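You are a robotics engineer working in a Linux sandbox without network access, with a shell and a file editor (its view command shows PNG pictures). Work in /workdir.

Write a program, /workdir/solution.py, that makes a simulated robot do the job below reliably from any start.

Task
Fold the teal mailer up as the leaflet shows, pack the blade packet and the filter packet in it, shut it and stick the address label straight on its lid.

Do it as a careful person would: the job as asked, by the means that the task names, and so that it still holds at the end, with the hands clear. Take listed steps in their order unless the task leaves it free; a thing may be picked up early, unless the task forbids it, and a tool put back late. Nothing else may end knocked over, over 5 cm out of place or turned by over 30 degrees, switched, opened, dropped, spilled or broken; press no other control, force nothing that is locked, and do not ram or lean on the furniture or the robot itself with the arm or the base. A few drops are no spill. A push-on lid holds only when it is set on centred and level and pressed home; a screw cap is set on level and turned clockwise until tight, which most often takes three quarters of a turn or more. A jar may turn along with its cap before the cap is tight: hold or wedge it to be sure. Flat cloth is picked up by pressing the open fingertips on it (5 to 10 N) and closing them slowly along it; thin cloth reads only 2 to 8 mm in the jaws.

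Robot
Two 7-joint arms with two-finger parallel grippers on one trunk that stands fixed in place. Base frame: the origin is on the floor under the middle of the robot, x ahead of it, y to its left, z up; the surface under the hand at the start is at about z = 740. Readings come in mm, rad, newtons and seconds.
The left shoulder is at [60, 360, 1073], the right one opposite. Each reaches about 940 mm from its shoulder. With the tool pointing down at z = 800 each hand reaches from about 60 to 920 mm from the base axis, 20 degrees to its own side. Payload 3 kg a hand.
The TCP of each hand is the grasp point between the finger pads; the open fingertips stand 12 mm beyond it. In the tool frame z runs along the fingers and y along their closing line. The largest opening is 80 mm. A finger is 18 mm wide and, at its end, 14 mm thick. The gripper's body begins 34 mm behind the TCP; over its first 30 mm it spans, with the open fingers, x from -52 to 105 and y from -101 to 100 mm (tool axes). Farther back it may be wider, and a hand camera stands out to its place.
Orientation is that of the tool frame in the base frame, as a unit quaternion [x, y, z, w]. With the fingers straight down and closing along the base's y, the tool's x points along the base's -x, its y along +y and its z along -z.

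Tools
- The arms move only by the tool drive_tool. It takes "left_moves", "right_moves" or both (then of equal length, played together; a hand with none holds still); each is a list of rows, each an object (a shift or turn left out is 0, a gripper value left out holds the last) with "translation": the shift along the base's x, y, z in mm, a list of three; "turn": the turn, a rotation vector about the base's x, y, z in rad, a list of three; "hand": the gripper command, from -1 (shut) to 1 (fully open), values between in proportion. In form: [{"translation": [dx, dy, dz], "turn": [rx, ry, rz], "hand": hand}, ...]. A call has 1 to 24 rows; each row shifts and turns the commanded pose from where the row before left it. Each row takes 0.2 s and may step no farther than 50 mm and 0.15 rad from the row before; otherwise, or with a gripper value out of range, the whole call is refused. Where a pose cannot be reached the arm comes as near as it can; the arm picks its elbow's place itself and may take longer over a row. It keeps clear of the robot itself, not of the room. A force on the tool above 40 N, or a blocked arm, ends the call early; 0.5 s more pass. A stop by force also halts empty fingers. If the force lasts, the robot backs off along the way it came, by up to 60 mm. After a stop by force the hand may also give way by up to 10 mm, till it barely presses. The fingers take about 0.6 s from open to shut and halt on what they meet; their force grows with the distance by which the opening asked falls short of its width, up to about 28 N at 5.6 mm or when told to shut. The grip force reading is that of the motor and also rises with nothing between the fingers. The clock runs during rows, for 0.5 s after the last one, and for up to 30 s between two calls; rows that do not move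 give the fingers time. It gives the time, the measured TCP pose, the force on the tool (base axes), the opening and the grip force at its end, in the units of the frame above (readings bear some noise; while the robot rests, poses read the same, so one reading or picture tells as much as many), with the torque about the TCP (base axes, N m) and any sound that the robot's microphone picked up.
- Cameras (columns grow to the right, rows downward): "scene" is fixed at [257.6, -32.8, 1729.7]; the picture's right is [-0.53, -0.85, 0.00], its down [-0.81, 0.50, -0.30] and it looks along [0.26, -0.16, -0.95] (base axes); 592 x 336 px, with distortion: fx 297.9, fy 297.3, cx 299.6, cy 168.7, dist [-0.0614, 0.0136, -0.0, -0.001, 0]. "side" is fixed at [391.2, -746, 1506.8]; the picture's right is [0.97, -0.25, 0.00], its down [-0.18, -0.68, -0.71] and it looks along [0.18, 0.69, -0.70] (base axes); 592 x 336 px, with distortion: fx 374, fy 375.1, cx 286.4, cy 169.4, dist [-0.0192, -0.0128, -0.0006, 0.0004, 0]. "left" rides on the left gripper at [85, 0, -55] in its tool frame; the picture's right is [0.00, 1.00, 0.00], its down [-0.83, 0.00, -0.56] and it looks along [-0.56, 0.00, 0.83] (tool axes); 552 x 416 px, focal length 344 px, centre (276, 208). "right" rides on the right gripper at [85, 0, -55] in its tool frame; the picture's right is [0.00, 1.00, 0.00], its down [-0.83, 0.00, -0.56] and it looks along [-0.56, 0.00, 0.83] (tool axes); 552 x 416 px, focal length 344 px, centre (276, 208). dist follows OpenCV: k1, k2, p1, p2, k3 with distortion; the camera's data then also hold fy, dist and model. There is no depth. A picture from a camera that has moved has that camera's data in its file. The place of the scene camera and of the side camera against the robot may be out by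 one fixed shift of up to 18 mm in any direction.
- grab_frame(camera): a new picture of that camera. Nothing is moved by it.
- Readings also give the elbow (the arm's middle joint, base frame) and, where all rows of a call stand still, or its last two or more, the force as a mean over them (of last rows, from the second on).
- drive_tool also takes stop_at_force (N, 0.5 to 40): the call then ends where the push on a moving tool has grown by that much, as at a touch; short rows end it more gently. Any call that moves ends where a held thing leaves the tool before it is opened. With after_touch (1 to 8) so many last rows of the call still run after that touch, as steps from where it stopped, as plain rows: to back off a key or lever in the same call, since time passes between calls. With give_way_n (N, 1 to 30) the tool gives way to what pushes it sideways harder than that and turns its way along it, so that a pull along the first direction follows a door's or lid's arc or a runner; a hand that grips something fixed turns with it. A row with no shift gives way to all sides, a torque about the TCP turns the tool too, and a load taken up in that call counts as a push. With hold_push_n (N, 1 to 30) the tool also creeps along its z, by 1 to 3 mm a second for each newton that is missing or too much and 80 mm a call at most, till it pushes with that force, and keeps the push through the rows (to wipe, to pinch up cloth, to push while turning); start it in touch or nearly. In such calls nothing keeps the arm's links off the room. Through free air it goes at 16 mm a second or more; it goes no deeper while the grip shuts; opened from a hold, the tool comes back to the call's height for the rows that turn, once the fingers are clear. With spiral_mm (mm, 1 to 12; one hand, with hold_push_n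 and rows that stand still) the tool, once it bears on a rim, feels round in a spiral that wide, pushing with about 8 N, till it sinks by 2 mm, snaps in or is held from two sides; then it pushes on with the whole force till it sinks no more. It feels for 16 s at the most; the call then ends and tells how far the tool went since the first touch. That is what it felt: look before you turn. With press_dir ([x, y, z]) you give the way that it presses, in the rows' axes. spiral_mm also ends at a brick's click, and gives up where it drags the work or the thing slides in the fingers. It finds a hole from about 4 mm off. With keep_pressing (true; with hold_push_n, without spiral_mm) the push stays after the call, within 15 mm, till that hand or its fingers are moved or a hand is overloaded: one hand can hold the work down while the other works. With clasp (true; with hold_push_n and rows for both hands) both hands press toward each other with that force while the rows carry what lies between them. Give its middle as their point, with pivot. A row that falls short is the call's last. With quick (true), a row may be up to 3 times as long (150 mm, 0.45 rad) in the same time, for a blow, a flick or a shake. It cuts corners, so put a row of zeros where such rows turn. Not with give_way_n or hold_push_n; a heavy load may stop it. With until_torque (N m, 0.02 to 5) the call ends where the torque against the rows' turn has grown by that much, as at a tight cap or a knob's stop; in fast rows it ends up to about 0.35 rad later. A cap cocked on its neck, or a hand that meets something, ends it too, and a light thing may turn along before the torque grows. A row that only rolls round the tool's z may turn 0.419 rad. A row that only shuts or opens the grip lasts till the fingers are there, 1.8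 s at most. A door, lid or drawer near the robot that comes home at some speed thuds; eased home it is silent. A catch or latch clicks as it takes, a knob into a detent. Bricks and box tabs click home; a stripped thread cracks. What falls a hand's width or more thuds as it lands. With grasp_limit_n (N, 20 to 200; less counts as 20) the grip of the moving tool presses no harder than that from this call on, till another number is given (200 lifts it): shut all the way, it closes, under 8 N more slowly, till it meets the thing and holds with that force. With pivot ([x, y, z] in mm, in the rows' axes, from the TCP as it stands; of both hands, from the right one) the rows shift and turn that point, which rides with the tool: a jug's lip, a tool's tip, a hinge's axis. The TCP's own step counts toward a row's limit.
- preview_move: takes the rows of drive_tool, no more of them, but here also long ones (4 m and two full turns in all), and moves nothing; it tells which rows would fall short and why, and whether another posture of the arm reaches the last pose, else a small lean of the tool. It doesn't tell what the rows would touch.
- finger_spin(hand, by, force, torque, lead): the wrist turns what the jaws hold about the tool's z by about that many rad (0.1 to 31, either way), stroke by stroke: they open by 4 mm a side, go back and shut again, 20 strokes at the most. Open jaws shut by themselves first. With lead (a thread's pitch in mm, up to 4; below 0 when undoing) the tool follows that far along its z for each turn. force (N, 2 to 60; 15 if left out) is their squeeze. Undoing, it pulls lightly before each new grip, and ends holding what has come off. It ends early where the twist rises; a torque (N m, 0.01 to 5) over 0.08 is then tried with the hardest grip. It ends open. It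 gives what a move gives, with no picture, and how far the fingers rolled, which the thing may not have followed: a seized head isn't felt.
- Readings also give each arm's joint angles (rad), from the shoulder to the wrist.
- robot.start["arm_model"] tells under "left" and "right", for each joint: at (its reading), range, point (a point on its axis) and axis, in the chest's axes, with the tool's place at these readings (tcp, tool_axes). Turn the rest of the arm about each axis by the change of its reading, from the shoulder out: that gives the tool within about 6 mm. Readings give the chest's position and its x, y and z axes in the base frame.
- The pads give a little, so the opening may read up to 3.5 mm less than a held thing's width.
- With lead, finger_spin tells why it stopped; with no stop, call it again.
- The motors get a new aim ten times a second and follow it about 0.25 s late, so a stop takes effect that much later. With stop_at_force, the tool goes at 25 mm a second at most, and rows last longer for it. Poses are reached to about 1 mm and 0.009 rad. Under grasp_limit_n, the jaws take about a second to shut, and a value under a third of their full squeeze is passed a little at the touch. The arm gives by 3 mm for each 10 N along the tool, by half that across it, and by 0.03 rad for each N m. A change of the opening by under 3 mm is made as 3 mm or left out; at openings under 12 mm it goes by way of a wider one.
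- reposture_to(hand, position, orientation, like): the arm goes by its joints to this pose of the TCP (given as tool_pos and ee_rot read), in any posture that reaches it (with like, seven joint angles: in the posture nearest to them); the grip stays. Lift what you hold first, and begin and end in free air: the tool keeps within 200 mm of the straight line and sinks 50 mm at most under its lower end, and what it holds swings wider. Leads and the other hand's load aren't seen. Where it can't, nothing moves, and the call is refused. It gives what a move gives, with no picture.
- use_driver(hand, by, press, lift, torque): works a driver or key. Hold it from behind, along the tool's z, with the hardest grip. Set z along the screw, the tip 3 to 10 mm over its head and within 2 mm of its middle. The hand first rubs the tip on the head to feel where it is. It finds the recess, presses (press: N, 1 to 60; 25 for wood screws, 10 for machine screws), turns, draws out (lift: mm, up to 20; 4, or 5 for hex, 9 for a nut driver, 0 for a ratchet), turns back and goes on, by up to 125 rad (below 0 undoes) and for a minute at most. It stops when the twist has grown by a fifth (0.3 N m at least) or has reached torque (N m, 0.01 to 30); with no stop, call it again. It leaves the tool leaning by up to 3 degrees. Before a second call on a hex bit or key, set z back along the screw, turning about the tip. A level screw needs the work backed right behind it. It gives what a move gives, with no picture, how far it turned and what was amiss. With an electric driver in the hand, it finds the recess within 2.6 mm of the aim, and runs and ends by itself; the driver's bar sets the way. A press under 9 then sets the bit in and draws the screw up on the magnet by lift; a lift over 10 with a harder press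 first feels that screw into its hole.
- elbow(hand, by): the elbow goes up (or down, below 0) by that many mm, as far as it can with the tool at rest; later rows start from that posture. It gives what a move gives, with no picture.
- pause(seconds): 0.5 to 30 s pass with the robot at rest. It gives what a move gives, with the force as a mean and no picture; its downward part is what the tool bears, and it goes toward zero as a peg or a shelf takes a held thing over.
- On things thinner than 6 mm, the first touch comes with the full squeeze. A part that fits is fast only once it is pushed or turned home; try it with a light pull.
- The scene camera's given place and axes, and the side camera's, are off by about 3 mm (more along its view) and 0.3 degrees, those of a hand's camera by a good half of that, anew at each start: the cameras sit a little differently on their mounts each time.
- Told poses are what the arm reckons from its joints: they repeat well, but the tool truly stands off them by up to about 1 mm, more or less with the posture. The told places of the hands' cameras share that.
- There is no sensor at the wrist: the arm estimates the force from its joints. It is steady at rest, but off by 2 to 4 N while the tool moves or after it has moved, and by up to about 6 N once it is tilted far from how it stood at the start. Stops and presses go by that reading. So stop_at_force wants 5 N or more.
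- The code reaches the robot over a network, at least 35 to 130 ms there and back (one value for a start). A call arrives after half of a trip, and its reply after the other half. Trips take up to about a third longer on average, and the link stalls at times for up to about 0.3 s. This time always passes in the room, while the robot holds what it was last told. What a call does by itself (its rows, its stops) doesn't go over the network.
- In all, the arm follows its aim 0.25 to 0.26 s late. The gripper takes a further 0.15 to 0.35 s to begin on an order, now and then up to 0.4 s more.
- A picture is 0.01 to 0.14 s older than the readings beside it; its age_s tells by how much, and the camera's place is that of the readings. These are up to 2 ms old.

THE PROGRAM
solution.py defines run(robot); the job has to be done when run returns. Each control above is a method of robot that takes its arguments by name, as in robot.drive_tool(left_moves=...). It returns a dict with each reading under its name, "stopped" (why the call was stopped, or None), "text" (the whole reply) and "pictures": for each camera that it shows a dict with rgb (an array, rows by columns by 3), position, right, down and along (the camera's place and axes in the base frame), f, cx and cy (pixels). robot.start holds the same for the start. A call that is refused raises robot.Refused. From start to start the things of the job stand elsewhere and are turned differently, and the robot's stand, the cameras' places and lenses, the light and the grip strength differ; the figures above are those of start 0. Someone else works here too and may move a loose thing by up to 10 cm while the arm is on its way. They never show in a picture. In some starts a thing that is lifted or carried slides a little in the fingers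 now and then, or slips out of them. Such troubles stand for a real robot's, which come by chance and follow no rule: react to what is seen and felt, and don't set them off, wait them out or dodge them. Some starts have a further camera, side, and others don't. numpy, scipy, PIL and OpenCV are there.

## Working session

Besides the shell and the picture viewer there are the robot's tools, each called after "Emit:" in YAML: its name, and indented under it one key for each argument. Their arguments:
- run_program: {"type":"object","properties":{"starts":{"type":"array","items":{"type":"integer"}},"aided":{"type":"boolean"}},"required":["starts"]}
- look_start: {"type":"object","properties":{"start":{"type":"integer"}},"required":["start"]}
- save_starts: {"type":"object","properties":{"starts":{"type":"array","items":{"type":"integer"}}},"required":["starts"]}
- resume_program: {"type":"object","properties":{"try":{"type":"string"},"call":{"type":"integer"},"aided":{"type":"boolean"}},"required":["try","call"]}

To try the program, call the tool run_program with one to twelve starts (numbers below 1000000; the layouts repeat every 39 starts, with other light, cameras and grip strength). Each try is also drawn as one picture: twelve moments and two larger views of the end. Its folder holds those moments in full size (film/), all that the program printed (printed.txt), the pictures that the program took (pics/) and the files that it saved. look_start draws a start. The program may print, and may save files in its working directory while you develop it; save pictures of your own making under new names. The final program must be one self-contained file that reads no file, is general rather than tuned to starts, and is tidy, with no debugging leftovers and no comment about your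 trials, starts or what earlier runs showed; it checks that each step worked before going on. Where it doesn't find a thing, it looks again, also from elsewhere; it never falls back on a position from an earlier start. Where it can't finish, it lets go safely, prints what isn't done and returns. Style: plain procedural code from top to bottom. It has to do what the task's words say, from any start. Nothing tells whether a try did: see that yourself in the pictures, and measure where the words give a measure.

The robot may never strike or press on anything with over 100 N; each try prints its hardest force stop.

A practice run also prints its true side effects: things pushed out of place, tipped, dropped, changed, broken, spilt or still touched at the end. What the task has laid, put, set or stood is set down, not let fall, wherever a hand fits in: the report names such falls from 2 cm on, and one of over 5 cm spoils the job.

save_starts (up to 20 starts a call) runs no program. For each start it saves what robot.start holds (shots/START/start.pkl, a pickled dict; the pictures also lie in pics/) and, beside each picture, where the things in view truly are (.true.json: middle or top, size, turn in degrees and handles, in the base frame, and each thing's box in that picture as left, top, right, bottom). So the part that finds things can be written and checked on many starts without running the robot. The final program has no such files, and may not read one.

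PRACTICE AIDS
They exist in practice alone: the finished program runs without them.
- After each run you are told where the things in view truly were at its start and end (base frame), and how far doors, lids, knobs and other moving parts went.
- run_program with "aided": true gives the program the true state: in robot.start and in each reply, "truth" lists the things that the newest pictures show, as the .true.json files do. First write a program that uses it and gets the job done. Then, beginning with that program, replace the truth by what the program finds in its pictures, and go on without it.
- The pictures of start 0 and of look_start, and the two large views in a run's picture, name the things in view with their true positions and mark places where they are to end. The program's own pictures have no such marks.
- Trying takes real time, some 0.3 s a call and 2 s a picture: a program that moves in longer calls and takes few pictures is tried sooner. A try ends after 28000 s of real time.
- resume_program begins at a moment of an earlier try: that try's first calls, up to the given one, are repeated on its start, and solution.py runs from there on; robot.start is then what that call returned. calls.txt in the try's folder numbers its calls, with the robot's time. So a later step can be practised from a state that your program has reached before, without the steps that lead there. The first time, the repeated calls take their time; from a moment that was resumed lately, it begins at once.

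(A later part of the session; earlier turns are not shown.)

```bash
cd /workdir; cat src/b_vision.py; cat src/z_dev.py; cat tools/mkres; cat tools/mkdev
```

```text
# ---------------------------------------------------------------- reading the pictures

def colour_balance(view):
    """The gains that give the table the same hue in all pictures; without the table in view, the last ones."""
    xs = np.arange(S['edge'] + 15, S['edge'] + 380, 6) if 'edge' in S else np.arange(480, 660, 6)
    r, g, b = plan(view['rgb'], view, xs, np.arange(-450, 450, 6), 0).reshape(-1, 3).T.astype(float)
    table = (r > 70) & (r < 250) & (b < 0.93 * r) & (g > 0.6 * r) & (g < 1.05 * r)
    if table.sum() > 100:
        red, blue = np.median([r[table] / g[table], b[table] / g[table]], axis=1)
        S['balance'][view['hand']] = np.float32([1.11 / red, 1, 0.78 / blue])
    return S['balance'][view['hand']]


def read_blank(views):
    """Find the flat blank, and from its place in the several views how each camera sits on its mount."""
    def shape(values, view):
        shift = across_view(view, values[3:].reshape(2, 2)[HANDS.index(view['hand'])])
        return [face + shift for face in mailer_shape(np.r_[values[:3], np.zeros(len(FOLDS))], view)]

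    S['mount'] = dict.fromkeys(HANDS, vec(0, 0))
    views = with_clues(views, teal)
    values = search(shape, vec(580, -20, 0, 0, 0, 0, 0), views, 260, np.arange(-180, 180, 5), CARD, 5)
    values, match = refine(shape, values, [20, 20, 10, 2, 2, 2, 2], views)
    S['match'] = match
    if match < 0.6:
        raise Trouble('the flat blank is not to be seen')
    S['pose']['mailer'], S['mount'] = values[:3], dict(zip(HANDS, values[3:].reshape(2, 2)))


def read_edge(views):
    """The table's front edge is the last line along y, coming from the floor, at which the colour jumps."""
    xs, ys, jumps = np.arange(STAND + 40, 540, 0.5), np.arange(-420, 480, 4), []
    for view in with_clues(views, teal):
        bare = cv2.erode(view['seen'] * (view['clue'] < 0), np.ones((9, 9), np.uint8))
        colours = plan(np.log(view['rgb'] + np.float32(20)), view, xs, ys, 0)
        jump = np.abs(colours[:, 6:] - colours[:, :-6]).sum(2)
        jumps.append(np.where(plan(bare, view, xs[3:-3], ys, 0) > 0.99, jump, np.nan))
    jumps, xs = np.ma.median(np.ma.masked_invalid(np.vstack(jumps)), axis=0).filled(0), xs[3:-3]
    if jumps.max() < 0.25:
        raise Trouble("the table's edge is not to be seen")
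    jumps *= np.abs(xs - xs[jumps >= 0.25][-1]) < 7
    S['edge'] = np.average(xs, weights=np.maximum(jumps - jumps.max() / 2, 0))


def read_label(views, guess, reach):
    """Find the dark feeder, and the label that sticks out of it towards the robot."""
    feeder = search(block(120, 118, 0, 75), guess, with_clues(views, dark), reach, np.arange(-132, -47, 12), 40, 4)
    guess = vec(feeder[0] - 40, feeder[1], -90)
    label = fit_block([block(50, 75, 75, 75)], guess, with_clues(views, label_white), 60, 60)
    if label is None:
        raise Trouble('the label is not to be seen')
    S['pose']['label'], S['pose']['feeder'] = label, vec(*placed(label, [(0, 45)])[0], label[2])


def read_packet(name, views, guess, reach):
    faces = mailer_shape(np.r_[S['pose']['mailer'], [S['folds'][name] for name in FOLDS]], views[0])
    walls = [np.maximum(face, (-np.inf, -np.inf, TABLE + 21)) for face in faces if face[:, 2].max() > TABLE + 25]
    views = with_clues(views, white_or_green if name == 'blade' else orange, walls)
    pose = fit_block(packet_shapes(name), guess, views, reach, 90)
    if pose is None:
        raise Trouble(f'the {name} packet is not to be seen')
    S['pose'][name] = pose


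def read_clutter(views):
    """Points (x, y, height) on whatever else is on the left of the table; a later view overrules an earlier one.

    Thin things count as low, thick ones as tall, and those that stand at the back as leaning on the wall."""
    xs, ys = np.arange(S['edge'] + 8, S['edge'] + 520, 2), np.arange(-100, 640, 2)
    x, y = np.meshgrid(xs, ys)
    at_back = x > S['edge'] + 385
    other = at_back | (y > 300)
    for view in with_clues(views, wood):
        faces = mailer_shape(np.r_[S['pose']['mailer'], np.zeros(len(FOLDS))], view)
        faces += [face for name in PACKETS for face in packet_shapes(name)[0](S['pose'][name], view)]
        ours = cv2.dilate(filled(view['clue'].shape, [project(view, p) for p in faces]), np.ones((13, 13), np.uint8))
        strange = plan(np.float32((view['clue'] <= 0) > ours), view, xs, ys, 0) > 0.4
        other = np.where(plan(view['seen'], view, xs, ys, 0) > 0.99, strange, other)
    tall = cv2.morphologyEx(np.uint8(other), cv2.MORPH_OPEN, np.ones((13, 13), np.uint8)) > 0
    leaning = tall & at_back & ~tall[:, [np.searchsorted(xs, S['edge'] + 375)]]
    heights = np.select([x > S['edge'] + 495, leaning, tall, other], [300, 15 + 4.4 * leaning.cumsum(1), 64, 13])
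    heights = cv2.dilate(heights, np.ones((3, 3), np.uint8))
    S['clutter'] = np.dstack([x, y, heights])[::3, ::3][heights[::3, ::3] > 0]


def read_mailer(views, reach, turn):
    fit = fit_mailer(S['pose']['mailer'], S['folds'], S['hoped'], views, reach, turn)
    if fit is None:
        raise Trouble('the mailer is not to be seen')
    S['pose']['mailer'], S['hoped'] = fit[0], {}
    S['folds'].update(fit[1])


# ---------------------------------------------------------------- looking

def photograph(hand):
    picture = S['robot'].grab_frame(camera=hand)['pictures'][hand]
    view = {**picture, 'hand': hand, 'gap': float(reading(hand, 'finger_gap'))}
    return {**view, 'balance': colour_balance(view)}


def stand_by(hand, x, y, out=240):
    """Take a hand up to its own side of this place, with its camera looking at it."""
    R = tool(OUTWARD[hand] * 90)
    repose(hand, (vec(np.clip(x, 430, 600), y + OUTWARD[hand] * out, TABLE + 322), R), LOOKING)


def views_from_both_sides(x, y):
    rise(HANDS)
    for hand in HANDS:
        stand_by(hand, x, y)
    move({hand: shifted(hand, gap=80) for hand in HANDS}, rest=3)
    S['views'] = [photograph(hand) for hand in HANDS]
    return S['views']


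def view_from_above(hand, x, y):
    use_frame((0, 0, 0))
    R = tool(-OUTWARD[hand] * 90, 34, OUTWARD[hand] * 90)
    repose(hand, at(vec(x, y, 440) + R.apply(FINGERTIP - CAMERA_PLACE), R), SURVEYING)
    grip(hand, 80)
    return photograph(hand)


def survey(x):
    left, right = (view_from_above(hand, x, OUTWARD[hand] * 370) for hand in HANDS)
    views = [left, right] + views_from_both_sides(x - 60, 0)
    read_blank(views)
    read_edge(views)
    read_label([right], vec(S['edge'] + 280, -350, -90), 180)
    for name in PACKETS:
        read_packet(name, [left, views[2]], vec(S['edge'] + 240, 240, 0), 220)
    read_clutter([views[2], left])


def look():
    """Photograph the mailer from both sides and bring its pose and folds up to date."""
    def attempt(place):
        x, y, reach, turn = place
        read_mailer(views_from_both_sides(x, y), reach, turn)

    use_frame(S['pose']['mailer'])
    x, y, _ = to_base((0, 45 if (S['folds'] | S['hoped'])['lid'] < 45 else 0, 0))
    half_turn = 85 if S['folds']['lid'] > 60 else 180
    from_any([(x, y, 120, 40), (x + 30, y, 200, half_turn), (S['edge'] + 190, S['lane'], 300, half_turn)], attempt)
    use_frame(S['pose']['mailer'])


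def look_for_packet(name):
    """Find a packet in the last look at the mailer, or else from above."""
    def attempt(place):
        views = S['views'] if place is None else [view_from_above('left', *place)]
        read_packet(name, views, S['pose'][name], 60 if place is None else 330)

    x, y = min(S['edge'] + 200, 620), S['pose'][name][1]
    from_any([None, (x, max(y, 60)), (x - 70, max(y - 150, 20)), (x + 30, max(y + 150, 330))], attempt)


def check_still_there():
    before = S['pose']['mailer']
    read_mailer([photograph(hand) for hand in HANDS], 120, 30)
    moved, S['pose']['mailer'] = S['pose']['mailer'] - before, before
    if np.linalg.norm(moved[:2]) > 9 or abs(wrap(moved[2])) > 4:
        raise Trouble('the mailer has been moved')


def look_at_label():
    def attempt(step):
        x, y, _ = S['pose']['feeder']
        use_frame((0, 0, 0))
        repose('right', at(vec(x - 90, y, 210) + step, tool(180)), OVER_FEEDER)
        grip('right', 80)
        read_label([photograph('right')], S['pose']['feeder'], 130)

    from_any([(0, 0, 0), (-30, 60, 40), (20, -40, 80)], attempt)
    return S['pose']['label']


def label_place():
    """Where the label is to lie on the lid, with its far end towards the back wall."""
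    mailer = S['pose']['mailer']
    return vec(*placed(mailer, [(20, 1)])[0], mailer[2] - 180)


def label_on_lid():
    """The label's pose on the lid in the last look, or None."""
    return fit_block([block(50, 75, 60, 60)], label_place(), with_clues(S['views'], label_white), 44, 42)


def read_held_label(view):
    """How far (u, v, turn) the label has slid from where it hangs in the right hand when all is well, or None."""
    def shape(slide, view):
        flat = np.c_[placed(slide, rectangle(-25, 25, -37.5, 37.5)), np.zeros(4)]
        return [to_base(about_u(-44).apply(flat) + (0, 9, 143))]

    views = with_clues([view], label_white)
    fits = [refine(shape, vec(u, v, turn), [8, 8, 12], views) for u in (-6, 6) for v in (-4, 4) for turn in (-12, 12)]
    slide, match = max(fits, key=lambda fit: fit[1])
    S['match'] = match
    return slide if match > 0.4 else None


# ---------------------------------------------------------------- room for the hand

def grid(u0, u1, v0, v1, z):
    u, v = np.meshgrid(np.linspace(u0, u1, int((u1 - u0) / 7) + 2), np.linspace(v0, v1, int((v1 - v0) / 7) + 2))
    return np.c_[u.ravel(), v.ravel(), np.full(u.size, z)]


def at_pose(pose, points):
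    return np.c_[placed(pose, points[:, :2]), points[:, 2]]


def packet_points(name, height):
    length, width = PACKETS[name]
    return grid(-length / 2, length / 2, -width / 2, width / 2, height)


def hand_points(gap):
    """Points on the underside of a hand, from the middle of its fingertips, in tool axes."""
    wrist = [(45 * np.cos(a), 45 * np.sin(a), -back) for a in np.arange(0, 6.2, 0.4) for back in (112, 170, 230)]
    return np.vstack([grid(-10, 10, gap / 2, gap / 2 + 14, 0), grid(-10, 10, -gap / 2 - 14, -gap / 2, 0),
                      grid(-10, 10, gap / 2 + 26, gap / 2 + 26, -34), grid(-10, 10, -gap / 2 - 26, -gap / 2 - 26, -34),
                      grid(-12, 12, -95, 95, -46), grid(-21, 21, -103, 103, -55), grid(-52, -24, -20, 20, -50),
                      grid(68, 106, -16, 16, -54), wrist])


def surroundings(name):
    """Points (x, y, height) on everything but this packet."""
    other, = set(PACKETS) - {name}
    card = []
    for panel, (R, t) in panel_frames(S['folds']).items():
        outline = np.float32(PANELS[panel][3])
        (u0, v0), (u1, v1) = outline.min(0), outline.max(0)
        card += [t + R @ p + raised(CARD / 2) for p in grid(u0, u1, v0, v1, 0)
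                 if cv2.pointPolygonTest(outline, tuple(p[:2]), True) > -1]
    return np.vstack([S['clutter'], at_pose(S['pose'][other], packet_points(other, 18)),
                      at_pose(S['pose']['mailer'], np.array(card))])


def clearance(points, things):
    """How far these points stay beside or above the things, up to 14 mm; height counts threefold."""
    low, high = points.min(0)[:2] - 14, points.max(0)[:2] + 14
    things = things[((things[:, :2] > low) & (things[:, :2] < high)).all(1)]
    gaps = np.maximum(cdist(points[:, :2], things[:, :2]) - 3, 3 * (points[:, 2:] - things[:, 2]))
    return gaps.min(initial=14) - 0.02 * (gaps < 0).sum()


def holds(name, plain):
    """Ways to take a packet: the fingertips' place on it, the tool's turn and lean, its opening, and a drawback."""
    packing_turn = 0 if name == 'blade' else 90
    turns = [packing_turn] if plain or name == 'blade' else [90, 0]
    shifts = [0] if plain or name == 'filter' else [0, 28, -28]
    return [{'spot': vec(shift, 0, 6 + abs(lean) / 9), 'turn': turn + flip, 'lean': (lean, turn),
             'gap': min(80, PACKETS[name][turn == 0] + spare),
             'drawback': abs(shift) / 14 + abs(lean) / 5 + (24 - spare) / 4}
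            for turn in turns for flip in (0, 180) for shift in shifts for spare in (24, 14)
            for lean in ([0] if plain else [0, 18, -18])]


def drags():
    """Ways to put the shut fingertips on top of a packet, in the same terms."""
    return [{'spot': vec(0, 0, 17 + lean / 6), 'turn': turn, 'lean': (lean, turn + towards), 'gap': 0,
             'drawback': lean / 5} for turn in range(0, 360, 20) for lean, towards in
            [(0, 0), (15, 0), (15, 90), (15, 180), (15, 270)]]


def camera_azimuth(pose, hold):
    return (pose[2] + hold['turn'] + 45) % 360 - 45


def room_for(hold, pose, things):
    """The clearance of the left hand when it holds a packet at this pose; none where its wrist can't turn so far."""
    if not 20 < camera_azimuth(pose, hold) < 250:
        return -99
    hand = tool(hold['turn'], *hold['lean']).apply(hand_points(hold['gap'])) + hold['spot']
    return clearance(at_pose(pose, hand), things)


def best_hold(ways, pose, things):
    """Of these ways to hold a packet, the one that leaves most room, and that room."""
    rated = [(hold, room_for(hold, pose, things)) for hold in ways]
    return max(rated, key=lambda pair: pair[1] - pair[0]['drawback'] - abs(camera_azimuth(pose, pair[0]) - 135) / 200)


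def roomier_spot(name, hold):
    """A pose near a packet to which it can be dragged with this hold, and where it is easiest to grip."""
    things, pose = surroundings(name), S['pose'][name]

    def room(step):
        on_way = [min(clearance(at_pose(pose + k * step, packet_points(name, 0)), things) + 6,
                      room_for(hold, pose + k * step, things)) for k in (0.3, 0.6, 1)]
        off_edge = pose[0] + step[0] - S['edge'] - 60
        return min(*on_way, off_edge, best_hold(holds(name, False), pose + step, things)[1]) - step[0] / 100

    return pose + max((about_z(a).apply([far, 0, 0]) for a in range(0, 360, 30) for far in (45, 90)), key=room)


def free_spot(name, hold):
    """A pose beside the lane at which a packet can be set down with this hold and be taken up again for packing."""
    things, best = surroundings(name), (3, None)
    yaw = 180 if hold['turn'] in (0, 270) else 0
    xs = S['edge'] + np.arange(75, 300, 12)
    for y in S['lane'] + np.arange(262, 420, 12):
        for x in xs if name == 'blade' else xs[::-1]:
            pose = vec(x, y, yaw)
            room = clearance(at_pose(pose, packet_points(name, 0)), things)
            if room > best[0]:
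                room = min(room, room_for(hold, pose, things) + 4, best_hold(holds(name, True), pose, things)[1] + 4)
                best = max(best, (room, pose), key=lambda pair: pair[0])
    if best[1] is None:
        raise Trouble(f'there is no room for the {name} packet')
    return best[1]

# ================= development layer: logging, truth
import json, pickle, sys, traceback
D = {'truth': {}, 'now': {}, 'n': 0, 'rec': [], 'log': open('log.txt', 'w'), 'pics': []}
NAMES = {'front': 'front wall', 'back': 'back wall', 'lid': 'lid', 'tuck': 'tuck flap'}
for _s, _n in ((1, 'right'), (-1, 'left')):
    for _k, _v in {'front ear': 'front ear', 'back ear': 'back ear', 'outer': 'outer wall', 'top': 'wall top', 'inner': 'inner wall', 'wing': 'lid wing'}.items(): NAMES[_k, _s] = _n + ' ' + _v
THING = {'blade': 'blade packet', 'filter': 'filter packet', 'feeder': 'label feeder', 'label': 'address label'}
def short(k): return k[:2] if isinstance(k, str) else ''.join(w[0] for w in k[0].split()) + '-+'[k[1] > 0]
def fmt(folds): return ' '.join('%s=%.0f' % (short(k), v) for k, v in folds.items() if abs(v) > 2.5)
def true_folds(tr): return {k: tr['teal mailer ' + n]['now'] for k, n in NAMES.items() if 'teal mailer ' + n in tr}
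MIDDLE = {'lid': (0, 164.3), 'front': (0, -82.8), 'back': (0, 83.2), 'tuck': (0, 242.2)}
for _s in (1, -1): MIDDLE.update({('front ear', _s): (_s * 108.6, -81.8), ('back ear', _s): (_s * 108.6, 81.7), ('outer', _s): (_s * 117.6, 0), ('top', _s): (_s * 149.9, 0), ('inner', _s): (_s * 181.7, 0), ('wing', _s): (_s * 98.2, 165.1)})
def true_pose(tr):
    folds = {**true_folds(D['truth']), **true_folds(tr)}; fr = panel_frames(folds); P, Q = [], []
    for k, n in NAMES.items():
        t = tr.get('teal mailer ' + n)
        if t: P.append((fr[k][1] + fr[k][0] @ vec(*MIDDLE[k], 0))[:2]); Q.append(t['centre'][:2])
    if len(P) < 2: return None
    P, Q = np.array(P, float), np.array(Q, float); p, q = (P - P.mean(0)) @ (1, 1j), (Q - Q.mean(0)) @ (1, 1j)
    a = np.angle((q * p.conj()).sum()); c = Q.mean(0) @ (1, 1j) - np.exp(1j * a) * (P.mean(0) @ (1, 1j))
    return vec(c.real, c.imag, np.degrees(a))
def true_thing(name):
    t = D['truth'].get(THING[name]); return t and vec(*t['centre'][:2], t['yaw'])
import builtins
def log(*a): builtins.print(*a, file=D['log'], flush=True)
_call = call
def call(control, **k):
    st = [f for f in traceback.extract_stack() if f.name not in ('call', 'move', 'move_pressing', '<module>', 'run', 'ensure', '<listcomp>')]
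    where = '/'.join('%s' % f.name for f in st[-2:]) + ':%d' % st[-1].lineno; D['n'] += 1
    try: r = _call(control, **k)
    except Trouble as t: log(D['n'], where, 'REFUSED', t); raise
    if 'truth' in r: D['now'] = {t['name']: t for t in r['truth']}; D['truth'].update(D['now'])
    s = '%d %.0fs %s' % (D['n'], r['time'], where)
    for h in HANDS:
        if h + '_moves' in k or k.get('hand') == h or h in S['pressing']:
            p = to_frame(reading(h, 'tool_pos') + Rot.from_quat(reading(h, 'ee_rot')).apply(FINGERTIP))
            s += ' | %s(%.0f %.0f %.0f) F(%.0f %.0f %.0f) g%.1f' % (h[0], *p, *S['axes'].inv().apply(reading(h, 'ft_force')), reading(h, 'finger_gap'))
            s += ' q' + ','.join('%.1f' % x for x in reading(h, 'joint angles'))
    if 'truth' in r:
        tp = true_pose(D['now']); m = D['now'].get('teal mailer')
        if tp is not None: s += ' | box(%.0f %.0f) y%.0f' % (*to_frame(vec(*tp[:2], 740))[:2], tp[2]) + (' z%.0f t%d' % (m['centre'][2] - 740, m['tilt']) if m else '')
        s += ' | ' + fmt(true_folds(D['now']))
    ex = [l for l in r['text'].split('\n') if 'heard' in l or 'out of reach' in l]
    log(s, r['stopped'] or '', *ex)
    if r['stopped'] and 'stop_at_force' not in k or any('reach' in l for l in ex): print('   !', D['n'], where, (r['stopped'] or '')[:60], ' '.join(ex)[-110:])
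    return r
_photograph = photograph
def photograph(hand):
    r = S['robot'].grab_frame(camera=hand); D['n'] += 1
    if 'truth' in r: D['now'].update({t['name']: t for t in r['truth']}); D['truth'].update(D['now'])
    v = {**r['pictures'][hand], 'hand': hand, 'gap': float(reading(hand, 'finger_gap'))}; return {**v, 'balance': colour_balance(v)}
_in_reach = in_reach
def in_reach(*a):
    D['n'] += 1; return _in_reach(*a)
def state(): return pickle.loads(pickle.dumps({k: v for k, v in S.items() if k not in ('robot', 'reply', 'views', 'aim')}))
def record(kind, views, **more):
    pics = [{**v, 'rgb': cv2.imencode('.png', np.ascontiguousarray(v['rgb']))[1]} for v in views]
    with open('rec.pkl', 'ab') as f: pickle.dump({'kind': kind, 'n': D['n'], 'views': pics, 'truth': dict(D['truth']), 'now': dict(D['now']), 'S': state(), **more}, f)
def say(*a): print('%d %.0fs' % (D['n'], S['reply']['time']), *a); log('#', *a)
def off(p, t, period=360): return '' if t is None or p is None else 'e(%.0f %.0f %.0f)' % (*(p - t)[:2], wrap(p[2] - t[2], period))
REAL = {k: v for k, v in globals().items() if k.startswith('read_') or k in ('label_on_lid',)}
def read_blank(views): record('table', views); return REAL['read_blank'](views)
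def read_clutter(views):
    REAL['read_clutter'](views); P = S['pose']
    say('edge %.0f' % S['edge'], np.round(P['mailer']), off(P['mailer'], true_pose(D['now'])), 'mount', *np.round(list(S['mount'].values()), 1))
def read_mailer(views, reach, turn):
    record('mailer', views, reach=reach, turn=turn); old, hoped = S['pose']['mailer'], S['hoped']
    REAL['read_mailer'](views, reach, turn); p = S['pose']['mailer']; tf = true_folds(D['now']); F = S['folds']
    bad = ' '.join('%s:%.0f/%.0f' % (short(k), F[k], v) for k, v in tf.items() if abs(F[k] - v) > 7); tp = true_pose(D['now'])
    e = off(p, tp) if tp is not None and np.abs(wrap(p - tp)).max() > 2.5 else ''
    (say if (tp is not None and np.abs(wrap(p - tp)).max() > 5) or S['match'] < 0.55 or any(abs(F[k] - v) > 16 for k, v in tf.items()) else lambda *a: log('#', *a))(traceback.extract_stack()[-5].name[:12], '(%.0f %.0f %.0f)' % tuple(p), e, '' if S['match'] > 0.75 else 'm%.2f' % S['match'], fmt({k: v for k, v in F.items() if abs(v - D.get('shown', {}).get(k, 0)) > 9}), bad)
    D['shown'] = dict(F)
def read_packet(name, views, guess, reach):
    record('packet', views, name=name, guess=guess, reach=reach)
    try: REAL['read_packet'](name, views, guess, reach)
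    except Trouble: say(name, 'unseen m%.2f' % S['match']); raise
    p, t = S['pose'][name], true_thing(name); log('#', name, np.round(p), off(p, t, 180), '%.2f' % S['match'])
    if t is not None and np.abs(wrap(p - t, 180)).max() > 8 or S['match'] < 0.7 or np.abs(p - guess)[:2].max() > 10 and reach < 200: say(name, np.round(p), off(p, t, 180), 'm%.2f' % S['match'])
def read_label(views, guess, reach):
    record('label', views, guess=guess, reach=reach); REAL['read_label'](views, guess, reach); p, t = S['pose']['label'], true_thing('label')
    log('# label', np.round(p), off(p, t), S['match'])
    if t is not None and np.abs(wrap(p - t)).max() > 3.5 or S['match'] < 0.7: say('label', np.round(p), off(p, t), 'm%.2f' % S['match'])
def read_held_label(view):
    record('held', [view]); r = REAL['read_held_label'](view); say('held', r if r is None else np.round(r), 'm%.2f' % S['match']); return r
def label_on_lid():
    p = REAL['label_on_lid']()
    if p is not None and D.get('lol') != D['n']: D['lol'] = D['n']; say('on lid', off(p, label_place()), 'm%.2f' % S['match'])
    return p

import builtins
def print(*a, **k):
    s = ' '.join(map(str, a)).replace('the force on the tool passed its limit at', 'F').split(' (the readings')[0].split('; the commanded')[0]
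    if 'no way there' not in s: builtins.print(s[:170], **k)
_run = run
def run(robot):
    try: _run(robot)
    except Exception as e: print('CRASH', repr(e), [(f.name, f.lineno) for f in traceback.extract_tb(e.__traceback__)][-4:])
#!/usr/bin/env python
"""mkres RUN N: build a solution that goes on from the look recorded at call N of RUN"""
import sys,pickle,base64,zlib,subprocess; sys.path.insert(0,'/workdir/tools')
from recs import *
R=[r for r in recs(sys.argv[1]) if r['kind']=='mailer' and r['n']<=int(sys.argv[2])]; r=R[-1]; print('state of call',r['n'])
extra=sys.argv[3] if len(sys.argv)>3 else ''
open('/tmp/res.py','w').write(f'''
import base64, zlib
def survey(x):
    S.update(pickle.loads(zlib.decompress(base64.b64decode({base64.b64encode(zlib.compress(pickle.dumps(r['S'])))!r})))); S['pressing'] = set(); S.setdefault('latched', dict.fromkeys(HANDS, True)); D['n'] = {sys.argv[2]}
    S['reply'].setdefault('time', 0); S['lane0'] = S['lane']
def choose_lane(): return S['lane0']
def lies_handy(name): return True
{extra}
''')
subprocess.run(['/workdir/tools/mkdev','/tmp/res.py'])
#!/bin/bash
cd /workdir; cat src/{a_base,a_fit,b_vision,c_steps,d_run,z_dev}.py "$@" > solution.py; python -c "import ast;ast.parse(open('solution.py').read())"; wc -l solution.py
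```

```bash
cd /workdir; grep -n -A12 "^def press_tabs" src/c_steps.py; for r in 071_start208 071_start214 071_start215 071_start216; do echo == $r; grep -E "roll_flap|press_tabs|tolerating" runs/$r/log.txt | sed 's/ q[-0-9.,]*//g' | head -24 | sed -E 's/(fr|ba|li|tu|fe[+-]|be[+-]|w[+-])=-?[0-9]+ ?//g; s/ [0-9]+s [a-z_]*\// /; s/box[^|]*\|//' | cut -c1-170; done
```

```text
361:def press_tabs(hand):
362-    """Squeeze the rolled wall shut and press it down until both of its tabs have clicked into their slots."""
363-    move({hand: astride_wall(hand, 82, 21, 26)}, step=3, rest=2)
364-    for u, gap in ((82, 16), (84.5, 0), (84, 13)):
365-        tolerating('left the tool', move, {hand: astride_wall(hand, u, 20, gap)}, rest=3)
366-    tolerating('left the tool', press, hand, 12)
367-    for again, gap in enumerate((7, 14, 5, 15, 3, 12)):
368-        if again < 2 or S['clicks'] < 2:
369-            tolerating('left the tool', grip, hand, gap)
370-            tolerating('left the tool', press, hand, 20 + 2 * again)
371-    S['latched'][hand] = S['clicks'] >= 2
372-    move({hand: shifted(hand, raised(4), 24)}, rest=3)
373-    move({hand: shifted(hand, raised(80))})
== 071_start208
22 tolerating:232 | l(-29 -0 10) F(-0 -2 -0) g32.8 |   
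38 tolerating:232 | l(1 1 7) F(1 -1 1) g41.2 |   
248 roll_flap:1356 | l(76 -9 69) F(-1 -0 1) g41.2 | r(-83 54 39) F(-1 2 10) g2.8 |  o+=90 t+=68 i+=13 
249 roll_flap:1357 | l(81 -9 29) F(-3 1 2) g26.0 | r(-83 54 39) F(2 0 9) g2.8 |  o+=90 t+=99 i+=60 
250 press_tabs:1362 | l(80 -9 24) F(-5 1 5) g26.4 | r(-83 54 39) F(2 0 9) g2.8 |  o+=89 t+=99 i+=61 
251 tolerating:232 | l(79 -9 24) F(-4 2 6) g20.8 | r(-83 54 39) F(3 -1 7) g2.8 |  o+=89 t+=94 i+=68 
252 tolerating:232 | l(81 -8 24) F(-8 2 6) g19.2 | r(-82 54 39) F(3 -1 8) g2.8 |  o+=89 t+=88 i+=77 
253 tolerating:232 | l(81 -9 24) F(-4 1 6) g18.0 | r(-82 54 39) F(3 -1 7) g2.8 |  o+=89 t+=84 i+=82 
254 press:300 | l(81 -9 24) F(-3 3 10) g18.0 | r(-82 54 39) F(3 -1 7) g2.8 |  o+=89 t+=84 i+=82 
255 grip:313 | l(81 -9 24) F(-3 3 10) g16.4 | r(-82 54 39) F(3 -1 7) g2.8 |  o+=90 t+=79 i+=89 
256 press:300 | l(81 -9 24) F(-1 6 20) g16.4 | r(-82 54 39) F(3 -1 9) g2.8 |  o+=90 t+=78 i+=90 
257 grip:313 | l(82 -9 24) F(-2 -0 -1) g15.2 | r(-83 55 39) F(0 2 7) g2.8 |  o+=89 t+=76 i+=94 
258 press:300 | l(81 -10 16) F(2 1 14) g16.8 | r(-83 55 39) F(-1 3 11) g2.8 |  o+=89 t+=76 i+=94 
259 grip:313 | l(81 -10 16) F(2 2 15) g16.0 | r(-83 55 39) F(0 2 7) g2.8 |  o+=89 t+=76 i+=96 
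260 press:300 | l(81 -10 16) F(5 6 24) g16.0 | r(-83 55 39) F(0 2 10) g2.8 |  o+=89 t+=75 i+=96 
261 grip:313 | l(82 -11 17) F(-1 -0 -1) g15.2 | r(-83 54 39) F(-0 1 7) g2.8 |  o+=89 t+=72 i+=101 
262 press:300 | l(81 -11 16) F(5 9 27) g16.0 | r(-83 55 39) F(-1 0 8) g2.8 |  o+=90 t+=73 i+=100 
263 grip:313 | l(82 -11 16) F(6 8 26) g14.4 | r(-83 55 39) F(-0 1 8) g2.8 |  o+=89 t+=73 i+=100 
264 press:300 | l(82 -11 16) F(6 7 27) g14.4 | r(-83 55 39) F(-0 1 8) g2.8 |  o+=89 t+=73 i+=100 
265 grip:313 | l(82 -12 17) F(-0 -0 -1) g12.4 | r(-84 54 39) F(-1 -0 9) g2.8 |  o+=90 t+=77 i+=102 
266 press:300 | l(81 -12 14) F(4 6 29) g14.0 | r(-84 54 39) F(-1 -1 8) g2.8 |  o+=90 t+=90 i+=90  heard: click, click
267 press_tabs:1371 | l(80 -13 14) F(0 1 20) g24.0 | r(-84 55 39) F(-2 0 9) g2.8 |  o+=90 t+=90 i+=90 
268 press_tabs:1372 | l(83 -11 85) F(0 -0 -0) g24.0 | r(-84 54 39) F(-1 1 9) g2.8 |  o+=90 t+=89 i+=90 
317 roll_flap:1356 | l(53 -56 36) F(0 0 8) g2.8 | r(-77 -9 69) F(-1 1 2) g41.6 |  o+=90 t+=89 i+=90 o-=90 t-=70 i-=12 
== 071_start214
217 roll_flap:1356 | l(77 -9 68) F(0 1 4) g41.6 | r(-83 54 38) F(-2 2 8) g2.9 |  o+=90 t+=70 i+=12 
218 roll_flap:1357 | l(81 -9 29) F(-3 2 4) g26.3 | r(-83 54 38) F(2 -0 7) g2.9 |  o+=90 t+=99 i+=56 
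219 press_tabs:1362 | l(82 -9 22) F(-2 1 4) g26.3 | r(-83 54 38) F(-1 2 7) g2.9 |  o+=90 t+=99 i+=61 
220 tolerating:232 | l(83 -9 22) F(0 2 5) g16.9 | r(-83 54 38) F(-0 2 7) g2.9 |  o+=90 t+=77 i+=91 
221 tolerating:232 | l(86 -9 22) F(4 -1 5) g9.1 | r(-83 54 38) F(-2 -0 8) g2.9 |  o+=90 t+=74 i+=106 
222 tolerating:232 | l(85 -9 21) F(1 -1 1) g13.5 | r(-83 54 38) F(-2 0 9) g2.9 |  o+=90 t+=79 i+=100 
223 press:300 | l(84 -9 16) F(2 3 11) g13.8 | r(-83 54 38) F(-3 -0 10) g2.9 |  o+=90 t+=82 i+=98  heard: click, click
224 grip:313 | l(86 -10 15) F(6 2 12) g9.4 | r(-83 54 38) F(-3 -0 9) g2.9 |  o+=90 t+=84 i+=96 
225 press:300 | l(86 -10 15) F(8 4 20) g9.4 | r(-83 54 38) F(-3 -0 8) g2.9 |  o+=90 t+=84 i+=96 
226 grip:313 | l(85 -10 14) F(5 3 18) g14.3 | r(-83 54 38) F(-3 -0 8) g2.9 |  o+=90 t+=89 i+=91 
227 press:300 | l(85 -10 14) F(7 6 22) g14.3 | r(-83 54 38) F(-3 -0 8) g2.9 |  o+=90 t+=90 i+=90 
228 press_tabs:1371 | l(84 -10 14) F(2 1 12) g24.4 | r(-83 54 38) F(-4 1 6) g2.9 |  o+=90 t+=89 i+=90 
229 press_tabs:1372 | l(84 -9 90) F(-1 1 0) g24.4 | r(-83 54 38) F(-1 0 8) g2.9 |  o+=90 t+=89 i+=90 
278 roll_flap:1356 | l(53 -54 35) F(2 1 7) g2.9 | r(-77 -8 69) F(-3 -0 4) g41.6 |  o+=90 t+=89 i+=90 o-=90 t-=70 i-=12 
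279 roll_flap:1357 | l(51 -53 35) F(-2 0 8) g2.9 | r(-81 -7 29) F(0 0 4) g26.3 |  o+=90 t+=89 i+=90 o-=90 t-=99 i-=58 
280 press_tabs:1362 | l(51 -53 35) F(-2 1 9) g2.9 | r(-81 -8 23) F(3 2 7) g26.5 |  o+=90 t+=89 i+=90 o-=90 t-=99 i-=60 
281 tolerating:232 | l(51 -53 35) F(-3 1 9) g2.9 | r(-81 -9 23) F(1 1 8) g20.0 |  o+=90 t+=89 i+=90 o-=90 t-=87 i-=77 
282 tolerating:232 | l(52 -53 35) F(-1 2 9) g2.9 | r(-86 -9 23) F(-2 2 7) g9.1 |  o+=90 t+=89 i+=90 o-=90 t-=72 i-=108 
283 tolerating:232 | l(52 -53 35) F(-0 2 8) g2.9 | r(-84 -8 20) F(-2 1 2) g13.3 |  o+=90 t+=89 i+=90 o-=90 t-=70 i-=109 
284 press:300 | l(52 -54 35) F(-1 1 9) g2.9 | r(-84 -8 17) F(-2 4 12) g13.3 |  o+=90 t+=89 i+=90 o-=90 t-=70 i-=109 
285 grip:313 | l(52 -54 35) F(-0 1 9) g2.9 | r(-85 -8 16) F(-5 4 10) g9.4 |  o+=90 t+=89 i+=90 o-=90 t-=80 i-=101  heard: click, click
286 press:300 | l(52 -54 35) F(-1 -0 7) g2.9 | r(-85 -8 16) F(-6 6 18) g9.4 |  o+=90 t+=89 i+=90 o-=90 t-=80 i-=101 
287 grip:313 | l(52 -54 35) F(0 1 9) g2.9 | r(-85 -8 16) F(0 1 2) g14.3 |  o+=90 t+=89 i+=90 o-=90 t-=80 i-=100 
288 press:300 | l(52 -54 35) F(-1 0 8) g2.9 | r(-83 -8 15) F(-1 7 22) g14.3 |  o+=90 t+=89 i+=90 o-=90 t-=90 i-=91 
== 071_start215
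22 tolerating:232 | l(-0 1 8) F(0 0 2) g41.5 |   
233 roll_flap:1356 | l(77 -9 69) F(1 1 3) g41.4 | r(-83 55 38) F(1 0 8) g2.9 |  o+=90 t+=69 i+=12 
234 roll_flap:1357 | l(80 -9 30) F(-3 0 3) g26.9 | r(-83 55 38) F(1 -0 8) g2.9 |  o+=90 t+=99 i+=60 
235 press_tabs:1362 | l(79 -9 24) F(-4 0 6) g27.4 | r(-83 55 38) F(1 -0 8) g2.9 |  o+=90 t+=99 i+=61 
236 tolerating:232 | l(79 -9 24) F(-4 2 7) g20.2 | r(-83 54 38) F(1 -0 8) g2.9 |  o+=89 t+=92 i+=71 
237 tolerating:232 | l(79 -8 24) F(-9 2 6) g19.6 | r(-83 54 38) F(2 -0 7) g2.9 |  o+=89 t+=90 i+=74 
238 tolerating:232 | l(80 -9 24) F(-5 1 6) g17.3 | r(-83 54 38) F(2 -1 7) g2.9 |  o+=89 t+=83 i+=84 
239 press:300 | l(80 -9 24) F(-2 3 12) g17.2 | r(-83 54 38) F(1 1 8) g2.9 |  o+=89 t+=82 i+=85 
240 grip:313 | l(80 -9 24) F(-2 3 12) g17.2 | r(-83 54 38) F(1 1 8) g2.9 |  o+=89 t+=82 i+=85 
241 press:300 | l(80 -9 24) F(-2 4 19) g16.9 | r(-83 54 38) F(1 1 7) g2.9 |  o+=89 t+=81 i+=87 
242 grip:313 | l(80 -9 24) F(0 2 0) g15.1 | r(-83 54 38) F(-1 1 9) g2.9 |  o+=89 t+=76 i+=95 
243 press:300 | l(80 -10 17) F(3 3 14) g15.9 | r(-83 54 38) F(-2 0 8) g2.9 |  o+=90 t+=74 i+=97 
244 grip:313 | l(81 -10 16) F(4 3 14) g14.8 | r(-83 54 38) F(-2 0 9) g2.9 |  o+=89 t+=74 i+=99 
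245 press:300 | l(81 -10 16) F(8 7 27) g14.5 | r(-83 54 38) F(-2 0 8) g2.9 |  o+=90 t+=72 i+=100 
246 grip:313 | l(83 -11 17) F(-0 2 -0) g15.3 | r(-84 54 38) F(-1 1 9) g2.9 |  o+=90 t+=77 i+=102 
247 press:300 | l(81 -11 15) F(5 8 25) g15.3 | r(-84 54 38) F(-1 0 8) g2.9 |  o+=90 t+=91 i+=90  heard: click, click
248 press_tabs:1371 | l(81 -12 15) F(0 4 18) g24.3 | r(-84 54 38) F(-1 0 8) g2.9 |  o+=90 t+=90 i+=90 
249 press_tabs:1372 | l(83 -11 87) F(1 0 -2) g24.3 | r(-84 54 38) F(-1 1 9) g2.9 |  o+=90 t+=90 i+=89 
298 roll_flap:1356 | l(53 -56 35) F(5 3 8) g2.9 | r(-78 -8 69) F(-2 1 1) g41.4 |  o+=90 t+=90 i+=89 o-=90 t-=70 i-=12 
299 roll_flap:1357 | l(52 -56 35) F(1 3 9) g2.9 | r(-81 -8 29) F(2 2 3) g26.1 |  o+=90 t+=90 i+=89 o-=90 t-=99 i-=56 
300 press_tabs:1362 | l(52 -56 35) F(0 2 8) g2.9 | r(-81 -9 22) F(3 0 3) g26.2 |  o+=90 t+=90 i+=89 o-=90 t-=99 i-=60 
301 tolerating:232 | l(52 -56 35) F(0 2 8) g2.9 | r(-82 -9 22) F(0 2 7) g20.7 |  o+=90 t+=90 i+=89 o-=90 t-=90 i-=73 
302 tolerating:232 | l(52 -56 35) F(0 2 8) g2.9 | r(-83 -8 22) F(5 -0 4) g19.5 |  o+=90 t+=90 i+=89 o-=89 t-=88 i-=77 
303 tolerating:232 | l(52 -56 35) F(0 2 8) g2.9 | r(-83 -8 22) F(2 1 4) g17.3 |  o+=90 t+=90 i+=89 o-=90 t-=79 i-=88 
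== 071_start216
22 tolerating:232 | l(-0 0 7) F(-1 -0 -2) g32.2 |   
38 tolerating:232 | l(1 0 7) F(-1 0 0) g61.1 |   
280 roll_flap:1356 | l(76 -8 68) F(-1 1 0) g41.9 | r(-82 54 44) F(-2 -1 8) g2.5 |  
281 roll_flap:1357 | l(81 -8 28) F(-0 -0 0) g26.0 | r(-82 54 44) F(-4 -0 7) g2.5 |  
282 press_tabs:1362 | l(82 -9 21) F(0 1 -0) g26.0 | r(-82 54 44) F(-3 -1 8) g2.5 |  
283 tolerating:232 | l(82 -8 20) F(1 1 0) g16.1 | r(-82 54 44) F(-3 -1 8) g2.5 |  
284 tolerating:232 | l(84 -8 20) F(1 -0 -1) g2.5 | r(-82 54 44) F(-2 -1 8) g2.5 |  
285 tolerating:232 | l(84 -9 21) F(-0 -1 -1) g12.7 | r(-82 54 44) F(-4 -1 8) g2.5 |  
286 press:300 | l(83 -8 3) F(2 4 12) g12.7 | r(-82 54 44) F(-5 1 11) g2.5 |  
287 grip:313 | l(83 -9 3) F(2 3 12) g7.1 | r(-82 54 44) F(-5 1 9) g2.5 |  
288 press:300 | l(83 -9 3) F(2 4 18) g7.1 | r(-82 54 44) F(-4 1 9) g2.5 |  
289 grip:313 | l(83 -9 3) F(1 1 3) g13.9 | r(-82 54 44) F(-3 -2 8) g2.5 |  
290 press:300 | l(83 -9 3) F(7 9 24) g13.9 | r(-82 54 44) F(-2 -2 6) g2.5 |  
291 grip:313 | l(82 -9 4) F(1 1 3) g4.0 | r(-82 54 44) F(-2 -1 -2) g2.5 |  stopped in row 1 (left hand): the force on the tool passed its limit at 40 N (the readings are 
321 roll_flap:1356 | l(77 -8 68) F(2 0 2) g41.5 | r(-83 54 38) F(-1 -0 7) g2.8 |  o+=90 t+=71 i+=12 
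322 roll_flap:1357 | l(81 -7 28) F(-3 1 3) g26.0 | r(-83 55 38) F(1 -1 9) g2.8 |  o+=90 t+=99 i+=60 
323 press_tabs:1362 | l(80 -8 23) F(-4 1 6) g26.0 | r(-83 55 38) F(0 -1 9) g2.8 |  o+=90 t+=99 i+=60 
324 tolerating:232 | l(81 -8 23) F(-2 1 8) g18.9 | r(-83 55 37) F(1 -1 9) g2.8 |  o+=90 t+=84 i+=81 
325 tolerating:232 | l(85 -9 24) F(2 1 10) g9.0 | r(-83 55 38) F(-0 -3 7) g2.8 |  o+=90 t+=73 i+=108 
326 tolerating:232 | l(84 -8 20) F(1 -1 0) g13.0 | r(-83 55 38) F(-1 -3 6) g2.8 |  o+=90 t+=78 i+=101 
327 press:300 | l(83 -8 16) F(1 2 11) g13.3 | r(-83 55 37) F(-1 -2 11) g2.8 |  o+=90 t+=84 i+=95  heard: click, click
328 grip:313 | l(85 -8 15) F(4 2 11) g9.3 | r(-83 55 37) F(-2 -0 9) g2.8 |  o+=90 t+=86 i+=94 
329 press:300 | l(85 -9 15) F(6 5 19) g9.3 | r(-83 55 37) F(-1 -0 9) g2.8 |  o+=90 t+=86 i+=94 
330 grip:313 | l(85 -9 15) F(0 0 0) g14.3 | r(-83 55 37) F(-1 1 8) g2.8 |  o+=90 t+=86 i+=93 
```

```bash
cd /workdir; grep -n "^#" runs/071_start208/log.txt | sed -n 20,40p | cut -c1-200; tools/L 071_start216 266 281 230; tools/L 071_start214 178 190 230
```

```text
196:# bring (552 -40 90)    
223:# fold_ears (554 -40 90)   fe+=85 be+=78 
264:# fold_side (557 -41 90)   ba=88 o+=88 t+=90 i+=90 be+:78/90
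291:# fold_ears (559 -40 89)  m0.70 be+=90 fe-=85 be-=78 
331:# fold_side (561 -41 90)  m0.74 o-=52 t-=52 i-=52 i-:52/60
332:# blade [745. 202.  -0.] e(1 0 -0) 0.94
333:# filter [614. 216.   0.] e(0 1 0) 1.00
337:# make_room (561 -40 90)  m0.69  i-:52/60
361:# ensure (565 -41 90)  m0.73  t-:47/55 i-:48/57
362:# blade [744. 202.  -0.] e(0 0 -0) 0.99
363:# filter [614. 216.   1.] e(0 1 1) 0.98
367:# make_room (565 -41 90)  m0.74  t-:47/55 i-:48/57
380:# bring (551 -40 90)  m0.71  t-:47/55 i-:48/57
404:# ensure (554 -40 90)  m0.69  i-:49/60
405:# blade [738. 204.  -0.] e(-6 2 -0) 0.92
406:# filter [614. 216.   0.] e(0 1 0) 1.00
410:# make_room (554 -39 90)  m0.67  i-:49/60
434:# ensure (556 -39 90)  m0.70  i-:50/60
435:# blade [745. 203.  -0.] e(1 1 -0) 0.96
436:# filter [614. 216.   0.] e(0 1 0) 0.99
440:# make_room (556 -39 90)  m0.72  i-:50/60
267 598s from_any/attempt:329 | r(-148 81 200) F(-1 -0 -2) g79.7 | box(0 -1) y90 z1 t0 | fr=89 ba=73 li=-78 tu=103 w+=84 fe-=-31 w-=91 
268 599s pinch/arrive:342 | r(-128 81 107) F(1 1 -1) g39.7 | box(0 -1) y90 z1 t0 | fr=89 ba=73 li=-78 tu=103 w+=84 fe-=-31 w-=91 
269 601s pinch_back_upright/pinch:353 | r(-83 63 36) F(-2 0 -1) g39.7 | box(0 -1) y90 z1 t0 | fr=89 ba=73 li=-78 tu=103 w+=84 fe-=-31 w-=91 
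270 603s pinch/grip:313 | r(-83 63 37) F(-2 1 2) g2.8 | box(1 0) y90 z2 t0 | fr=89 ba=75 li=-78 tu=103 w+=84 fe-=-31 w-=91 
271 604s fold_side/pinch_back_upright:1323 | r(-82 55 38) F(1 -1 3) g2.8 | box(1 1) y90 z3 t1 | fr=89 ba=89 li=-78 tu=103 w+=84 fe-=-31 w-=91 
272 606s fold_side/press:300 | r(-82 55 38) F(0 -0 8) g2.8 | box(2 1) y90 z3 t1 | fr=89 ba=89 li=-78 tu=103 w+=84 fe-=-31 w-=91 
273 609s from_any/attempt:329 | l(251 -8 201) F(1 -1 -1) g79.7 | r(-82 55 38) F(-1 -0 9) g2.8 | box(2 1) y90 z2 t1 | fr=89 ba=89 li=-78 tu=103 w+=84 fe-=-31 w-=91 
274 610s fold_side/raise_flap:1338 | l(235 -8 116) F(-0 -2 -1) g0.0 | r(-82 55 38) F(1 -1 8) g2.8 | box(2 1) y90 z3 t1 | fr=89 ba=89 li=-78 tu=103 fe-=-31 w-=91 
275 612s fold_side/raise_flap:1341 | l(232 -8 56) F(1 -2 1) g0.0 | r(-98 55 70) F(-1 1 -1) g3.7 | box(-17 -3) y91 z15 t10 | ba=78 li=-78 tu=103 fe-=-31 w-=91 
276 614s fold_side/raise_flap:1342 | l(183 -9 57) F(2 -2 -2) g0.0 | box(-19 -3) y90 z14 t9 | ba=80 li=-78 be+=78 w-=91 
277 616s fold_side/raise_flap:1343 | r(-83 54 44) F(-6 1 14) g2.8 | box(-1 -1) y90 z2 t0 | ba=89 li=-78 fe+=85 be+=78 w-=91 
278 617s raise_flap/press:300 | r(-83 54 44) F(-4 0 9) g2.5 | box(-1 -1) y90 z2 t0 | ba=88 li=-78 fe+=85 be+=78 w-=91 
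279 620s fold_side/raise_flap:1345 | l(102 -9 105) F(-1 -2 -1) g0.0 | r(-82 54 44) F(-2 -1 8) g2.5 | box(-0 -1) y90 z2 t0 | ba=88 li=-78 fe+=85 be+=78 w+=84 w-=91 
280 623s fold_side/roll_flap:1356 | l(76 -8 68) F(-1 1 0) g41.9 | r(-82 54 44) F(-2 -1 8) g2.5 | box(-0 -1) y89 z2 t0 | fr=89 ba=88 li=-78 fe+=85 be+=78 w-=91 
281 625s fold_side/roll_flap:1357 | l(81 -8 28) F(-0 -0 0) g26.0 | r(-82 54 44) F(-4 -0 7) g2.5 | box(-0 -1) y89 z2 t0 | fr=89 ba=88 li=-78 fe+=85 be+=78 w-=91 
178 432s pinch_front/pinch:353 | r(-55 -53 35) F(-1 2 4) g43.9 | box(1 -1) y90 z1 t0 | fr=90 ba=72 li=-78 fe+=-26 fe-=-26 w-=92 
179 435s pinch/grip:313 | r(-55 -53 35) F(-1 2 4) g2.9 | box(1 1) y90 z2 t0 | fr=90 ba=71 li=-78 fe+=-26 fe-=-26 w-=92 
180 436s fold_ears/press:300 | r(-55 -54 35) F(-2 4 10) g2.9 | box(1 1) y90 z2 t0 | fr=90 ba=71 li=-78 fe+=-26 fe-=-26 w-=92 
181 437s from_any/attempt:329 | l(174 66 200) F(1 1 2) g79.8 | r(-55 -54 35) F(-1 4 11) g2.9 | box(1 1) y90 z2 t0 | fr=90 ba=71 li=-78 fe+=-26 w+=93 fe-=-26 w-=92 
182 438s fold_back_ear/arrive:342 | l(114 66 119) F(-1 1 2) g55.9 | r(-55 -54 35) F(0 4 12) g2.9 | box(1 1) y90 z2 t0 | fr=90 ba=71 w+=93 fe-=-26 
183 440s fold_ears/fold_back_ear:1277 | l(114 66 38) F(0 1 2) g55.9 | r(-55 -54 35) F(-0 3 11) g2.9 | box(1 1) y90 z2 t0 | fr=90 ba=71 li=-78 w+=93 fe-=-26 
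184 442s fold_ears/fold_back_ear:1278 | l(114 57 38) F(-1 2 2) g2.3 | r(-55 -54 35) F(-0 3 9) g2.9 | box(1 0) y90 z2 t0 | fr=90 ba=85 w+=93 fe-=-26 
185 447s fold_ears/fold_back_ear:1281 | l(73 32 40) F(5 4 3) g2.3 | r(-57 -55 35) F(-3 1 9) g2.9 | box(-0 -1) y90 z1 t0 | fr=90 ba=86 li=-79 fe+=-26 be+=120 w+=84 fe-=-26 
186 449s fold_ears/fold_back_ear:1281 | l(66 36 40) F(7 2 3) g2.3 | r(-57 -55 35) F(-4 0 10) g2.9 | box(-1 -1) y90 z1 t0 | fr=90 ba=87 li=-79 fe+=-26 be+=135 w+=77 fe-=-26 
187 453s fold_back_ear/dwell:317 | r(-57 -55 35) F(-4 0 11) g2.9 | box(-1 -1) y90 z1 t0 | fr=90 ba=87 li=-79 fe+=-26 be+=135 w+=77 fe-=-26 
188 456s fold_ears/fold_back_ear:1283 | l(90 28 40) F(-0 2 1) g2.3 | r(-57 -55 35) F(-4 1 10) g2.9 | box(-0 -1) y90 z2 t0 | fr=91 ba=86 fe+=-26 be+=80 w+=78 fe-=-26 
189 458s fold_back_ear/grip:313 | l(90 28 40) F(-1 1 2) g24.4 | r(-57 -55 35) F(-3 0 10) g2.9 | box(-0 -1) y90 z2 t0 | fr=90 ba=74 fe+=-26 be+=78 w+=78 fe-=-26 
190 459s fold_ears/fold_back_ear:1286 | l(90 28 110) F(-1 -0 1) g24.4 | r(-57 -55 35) F(-2 1 9) g2.9 | box(0 -1) y90 z2 t0 | fr=90 ba=73 fe+=-26 be+=78 w+=78 fe-=-26 
```

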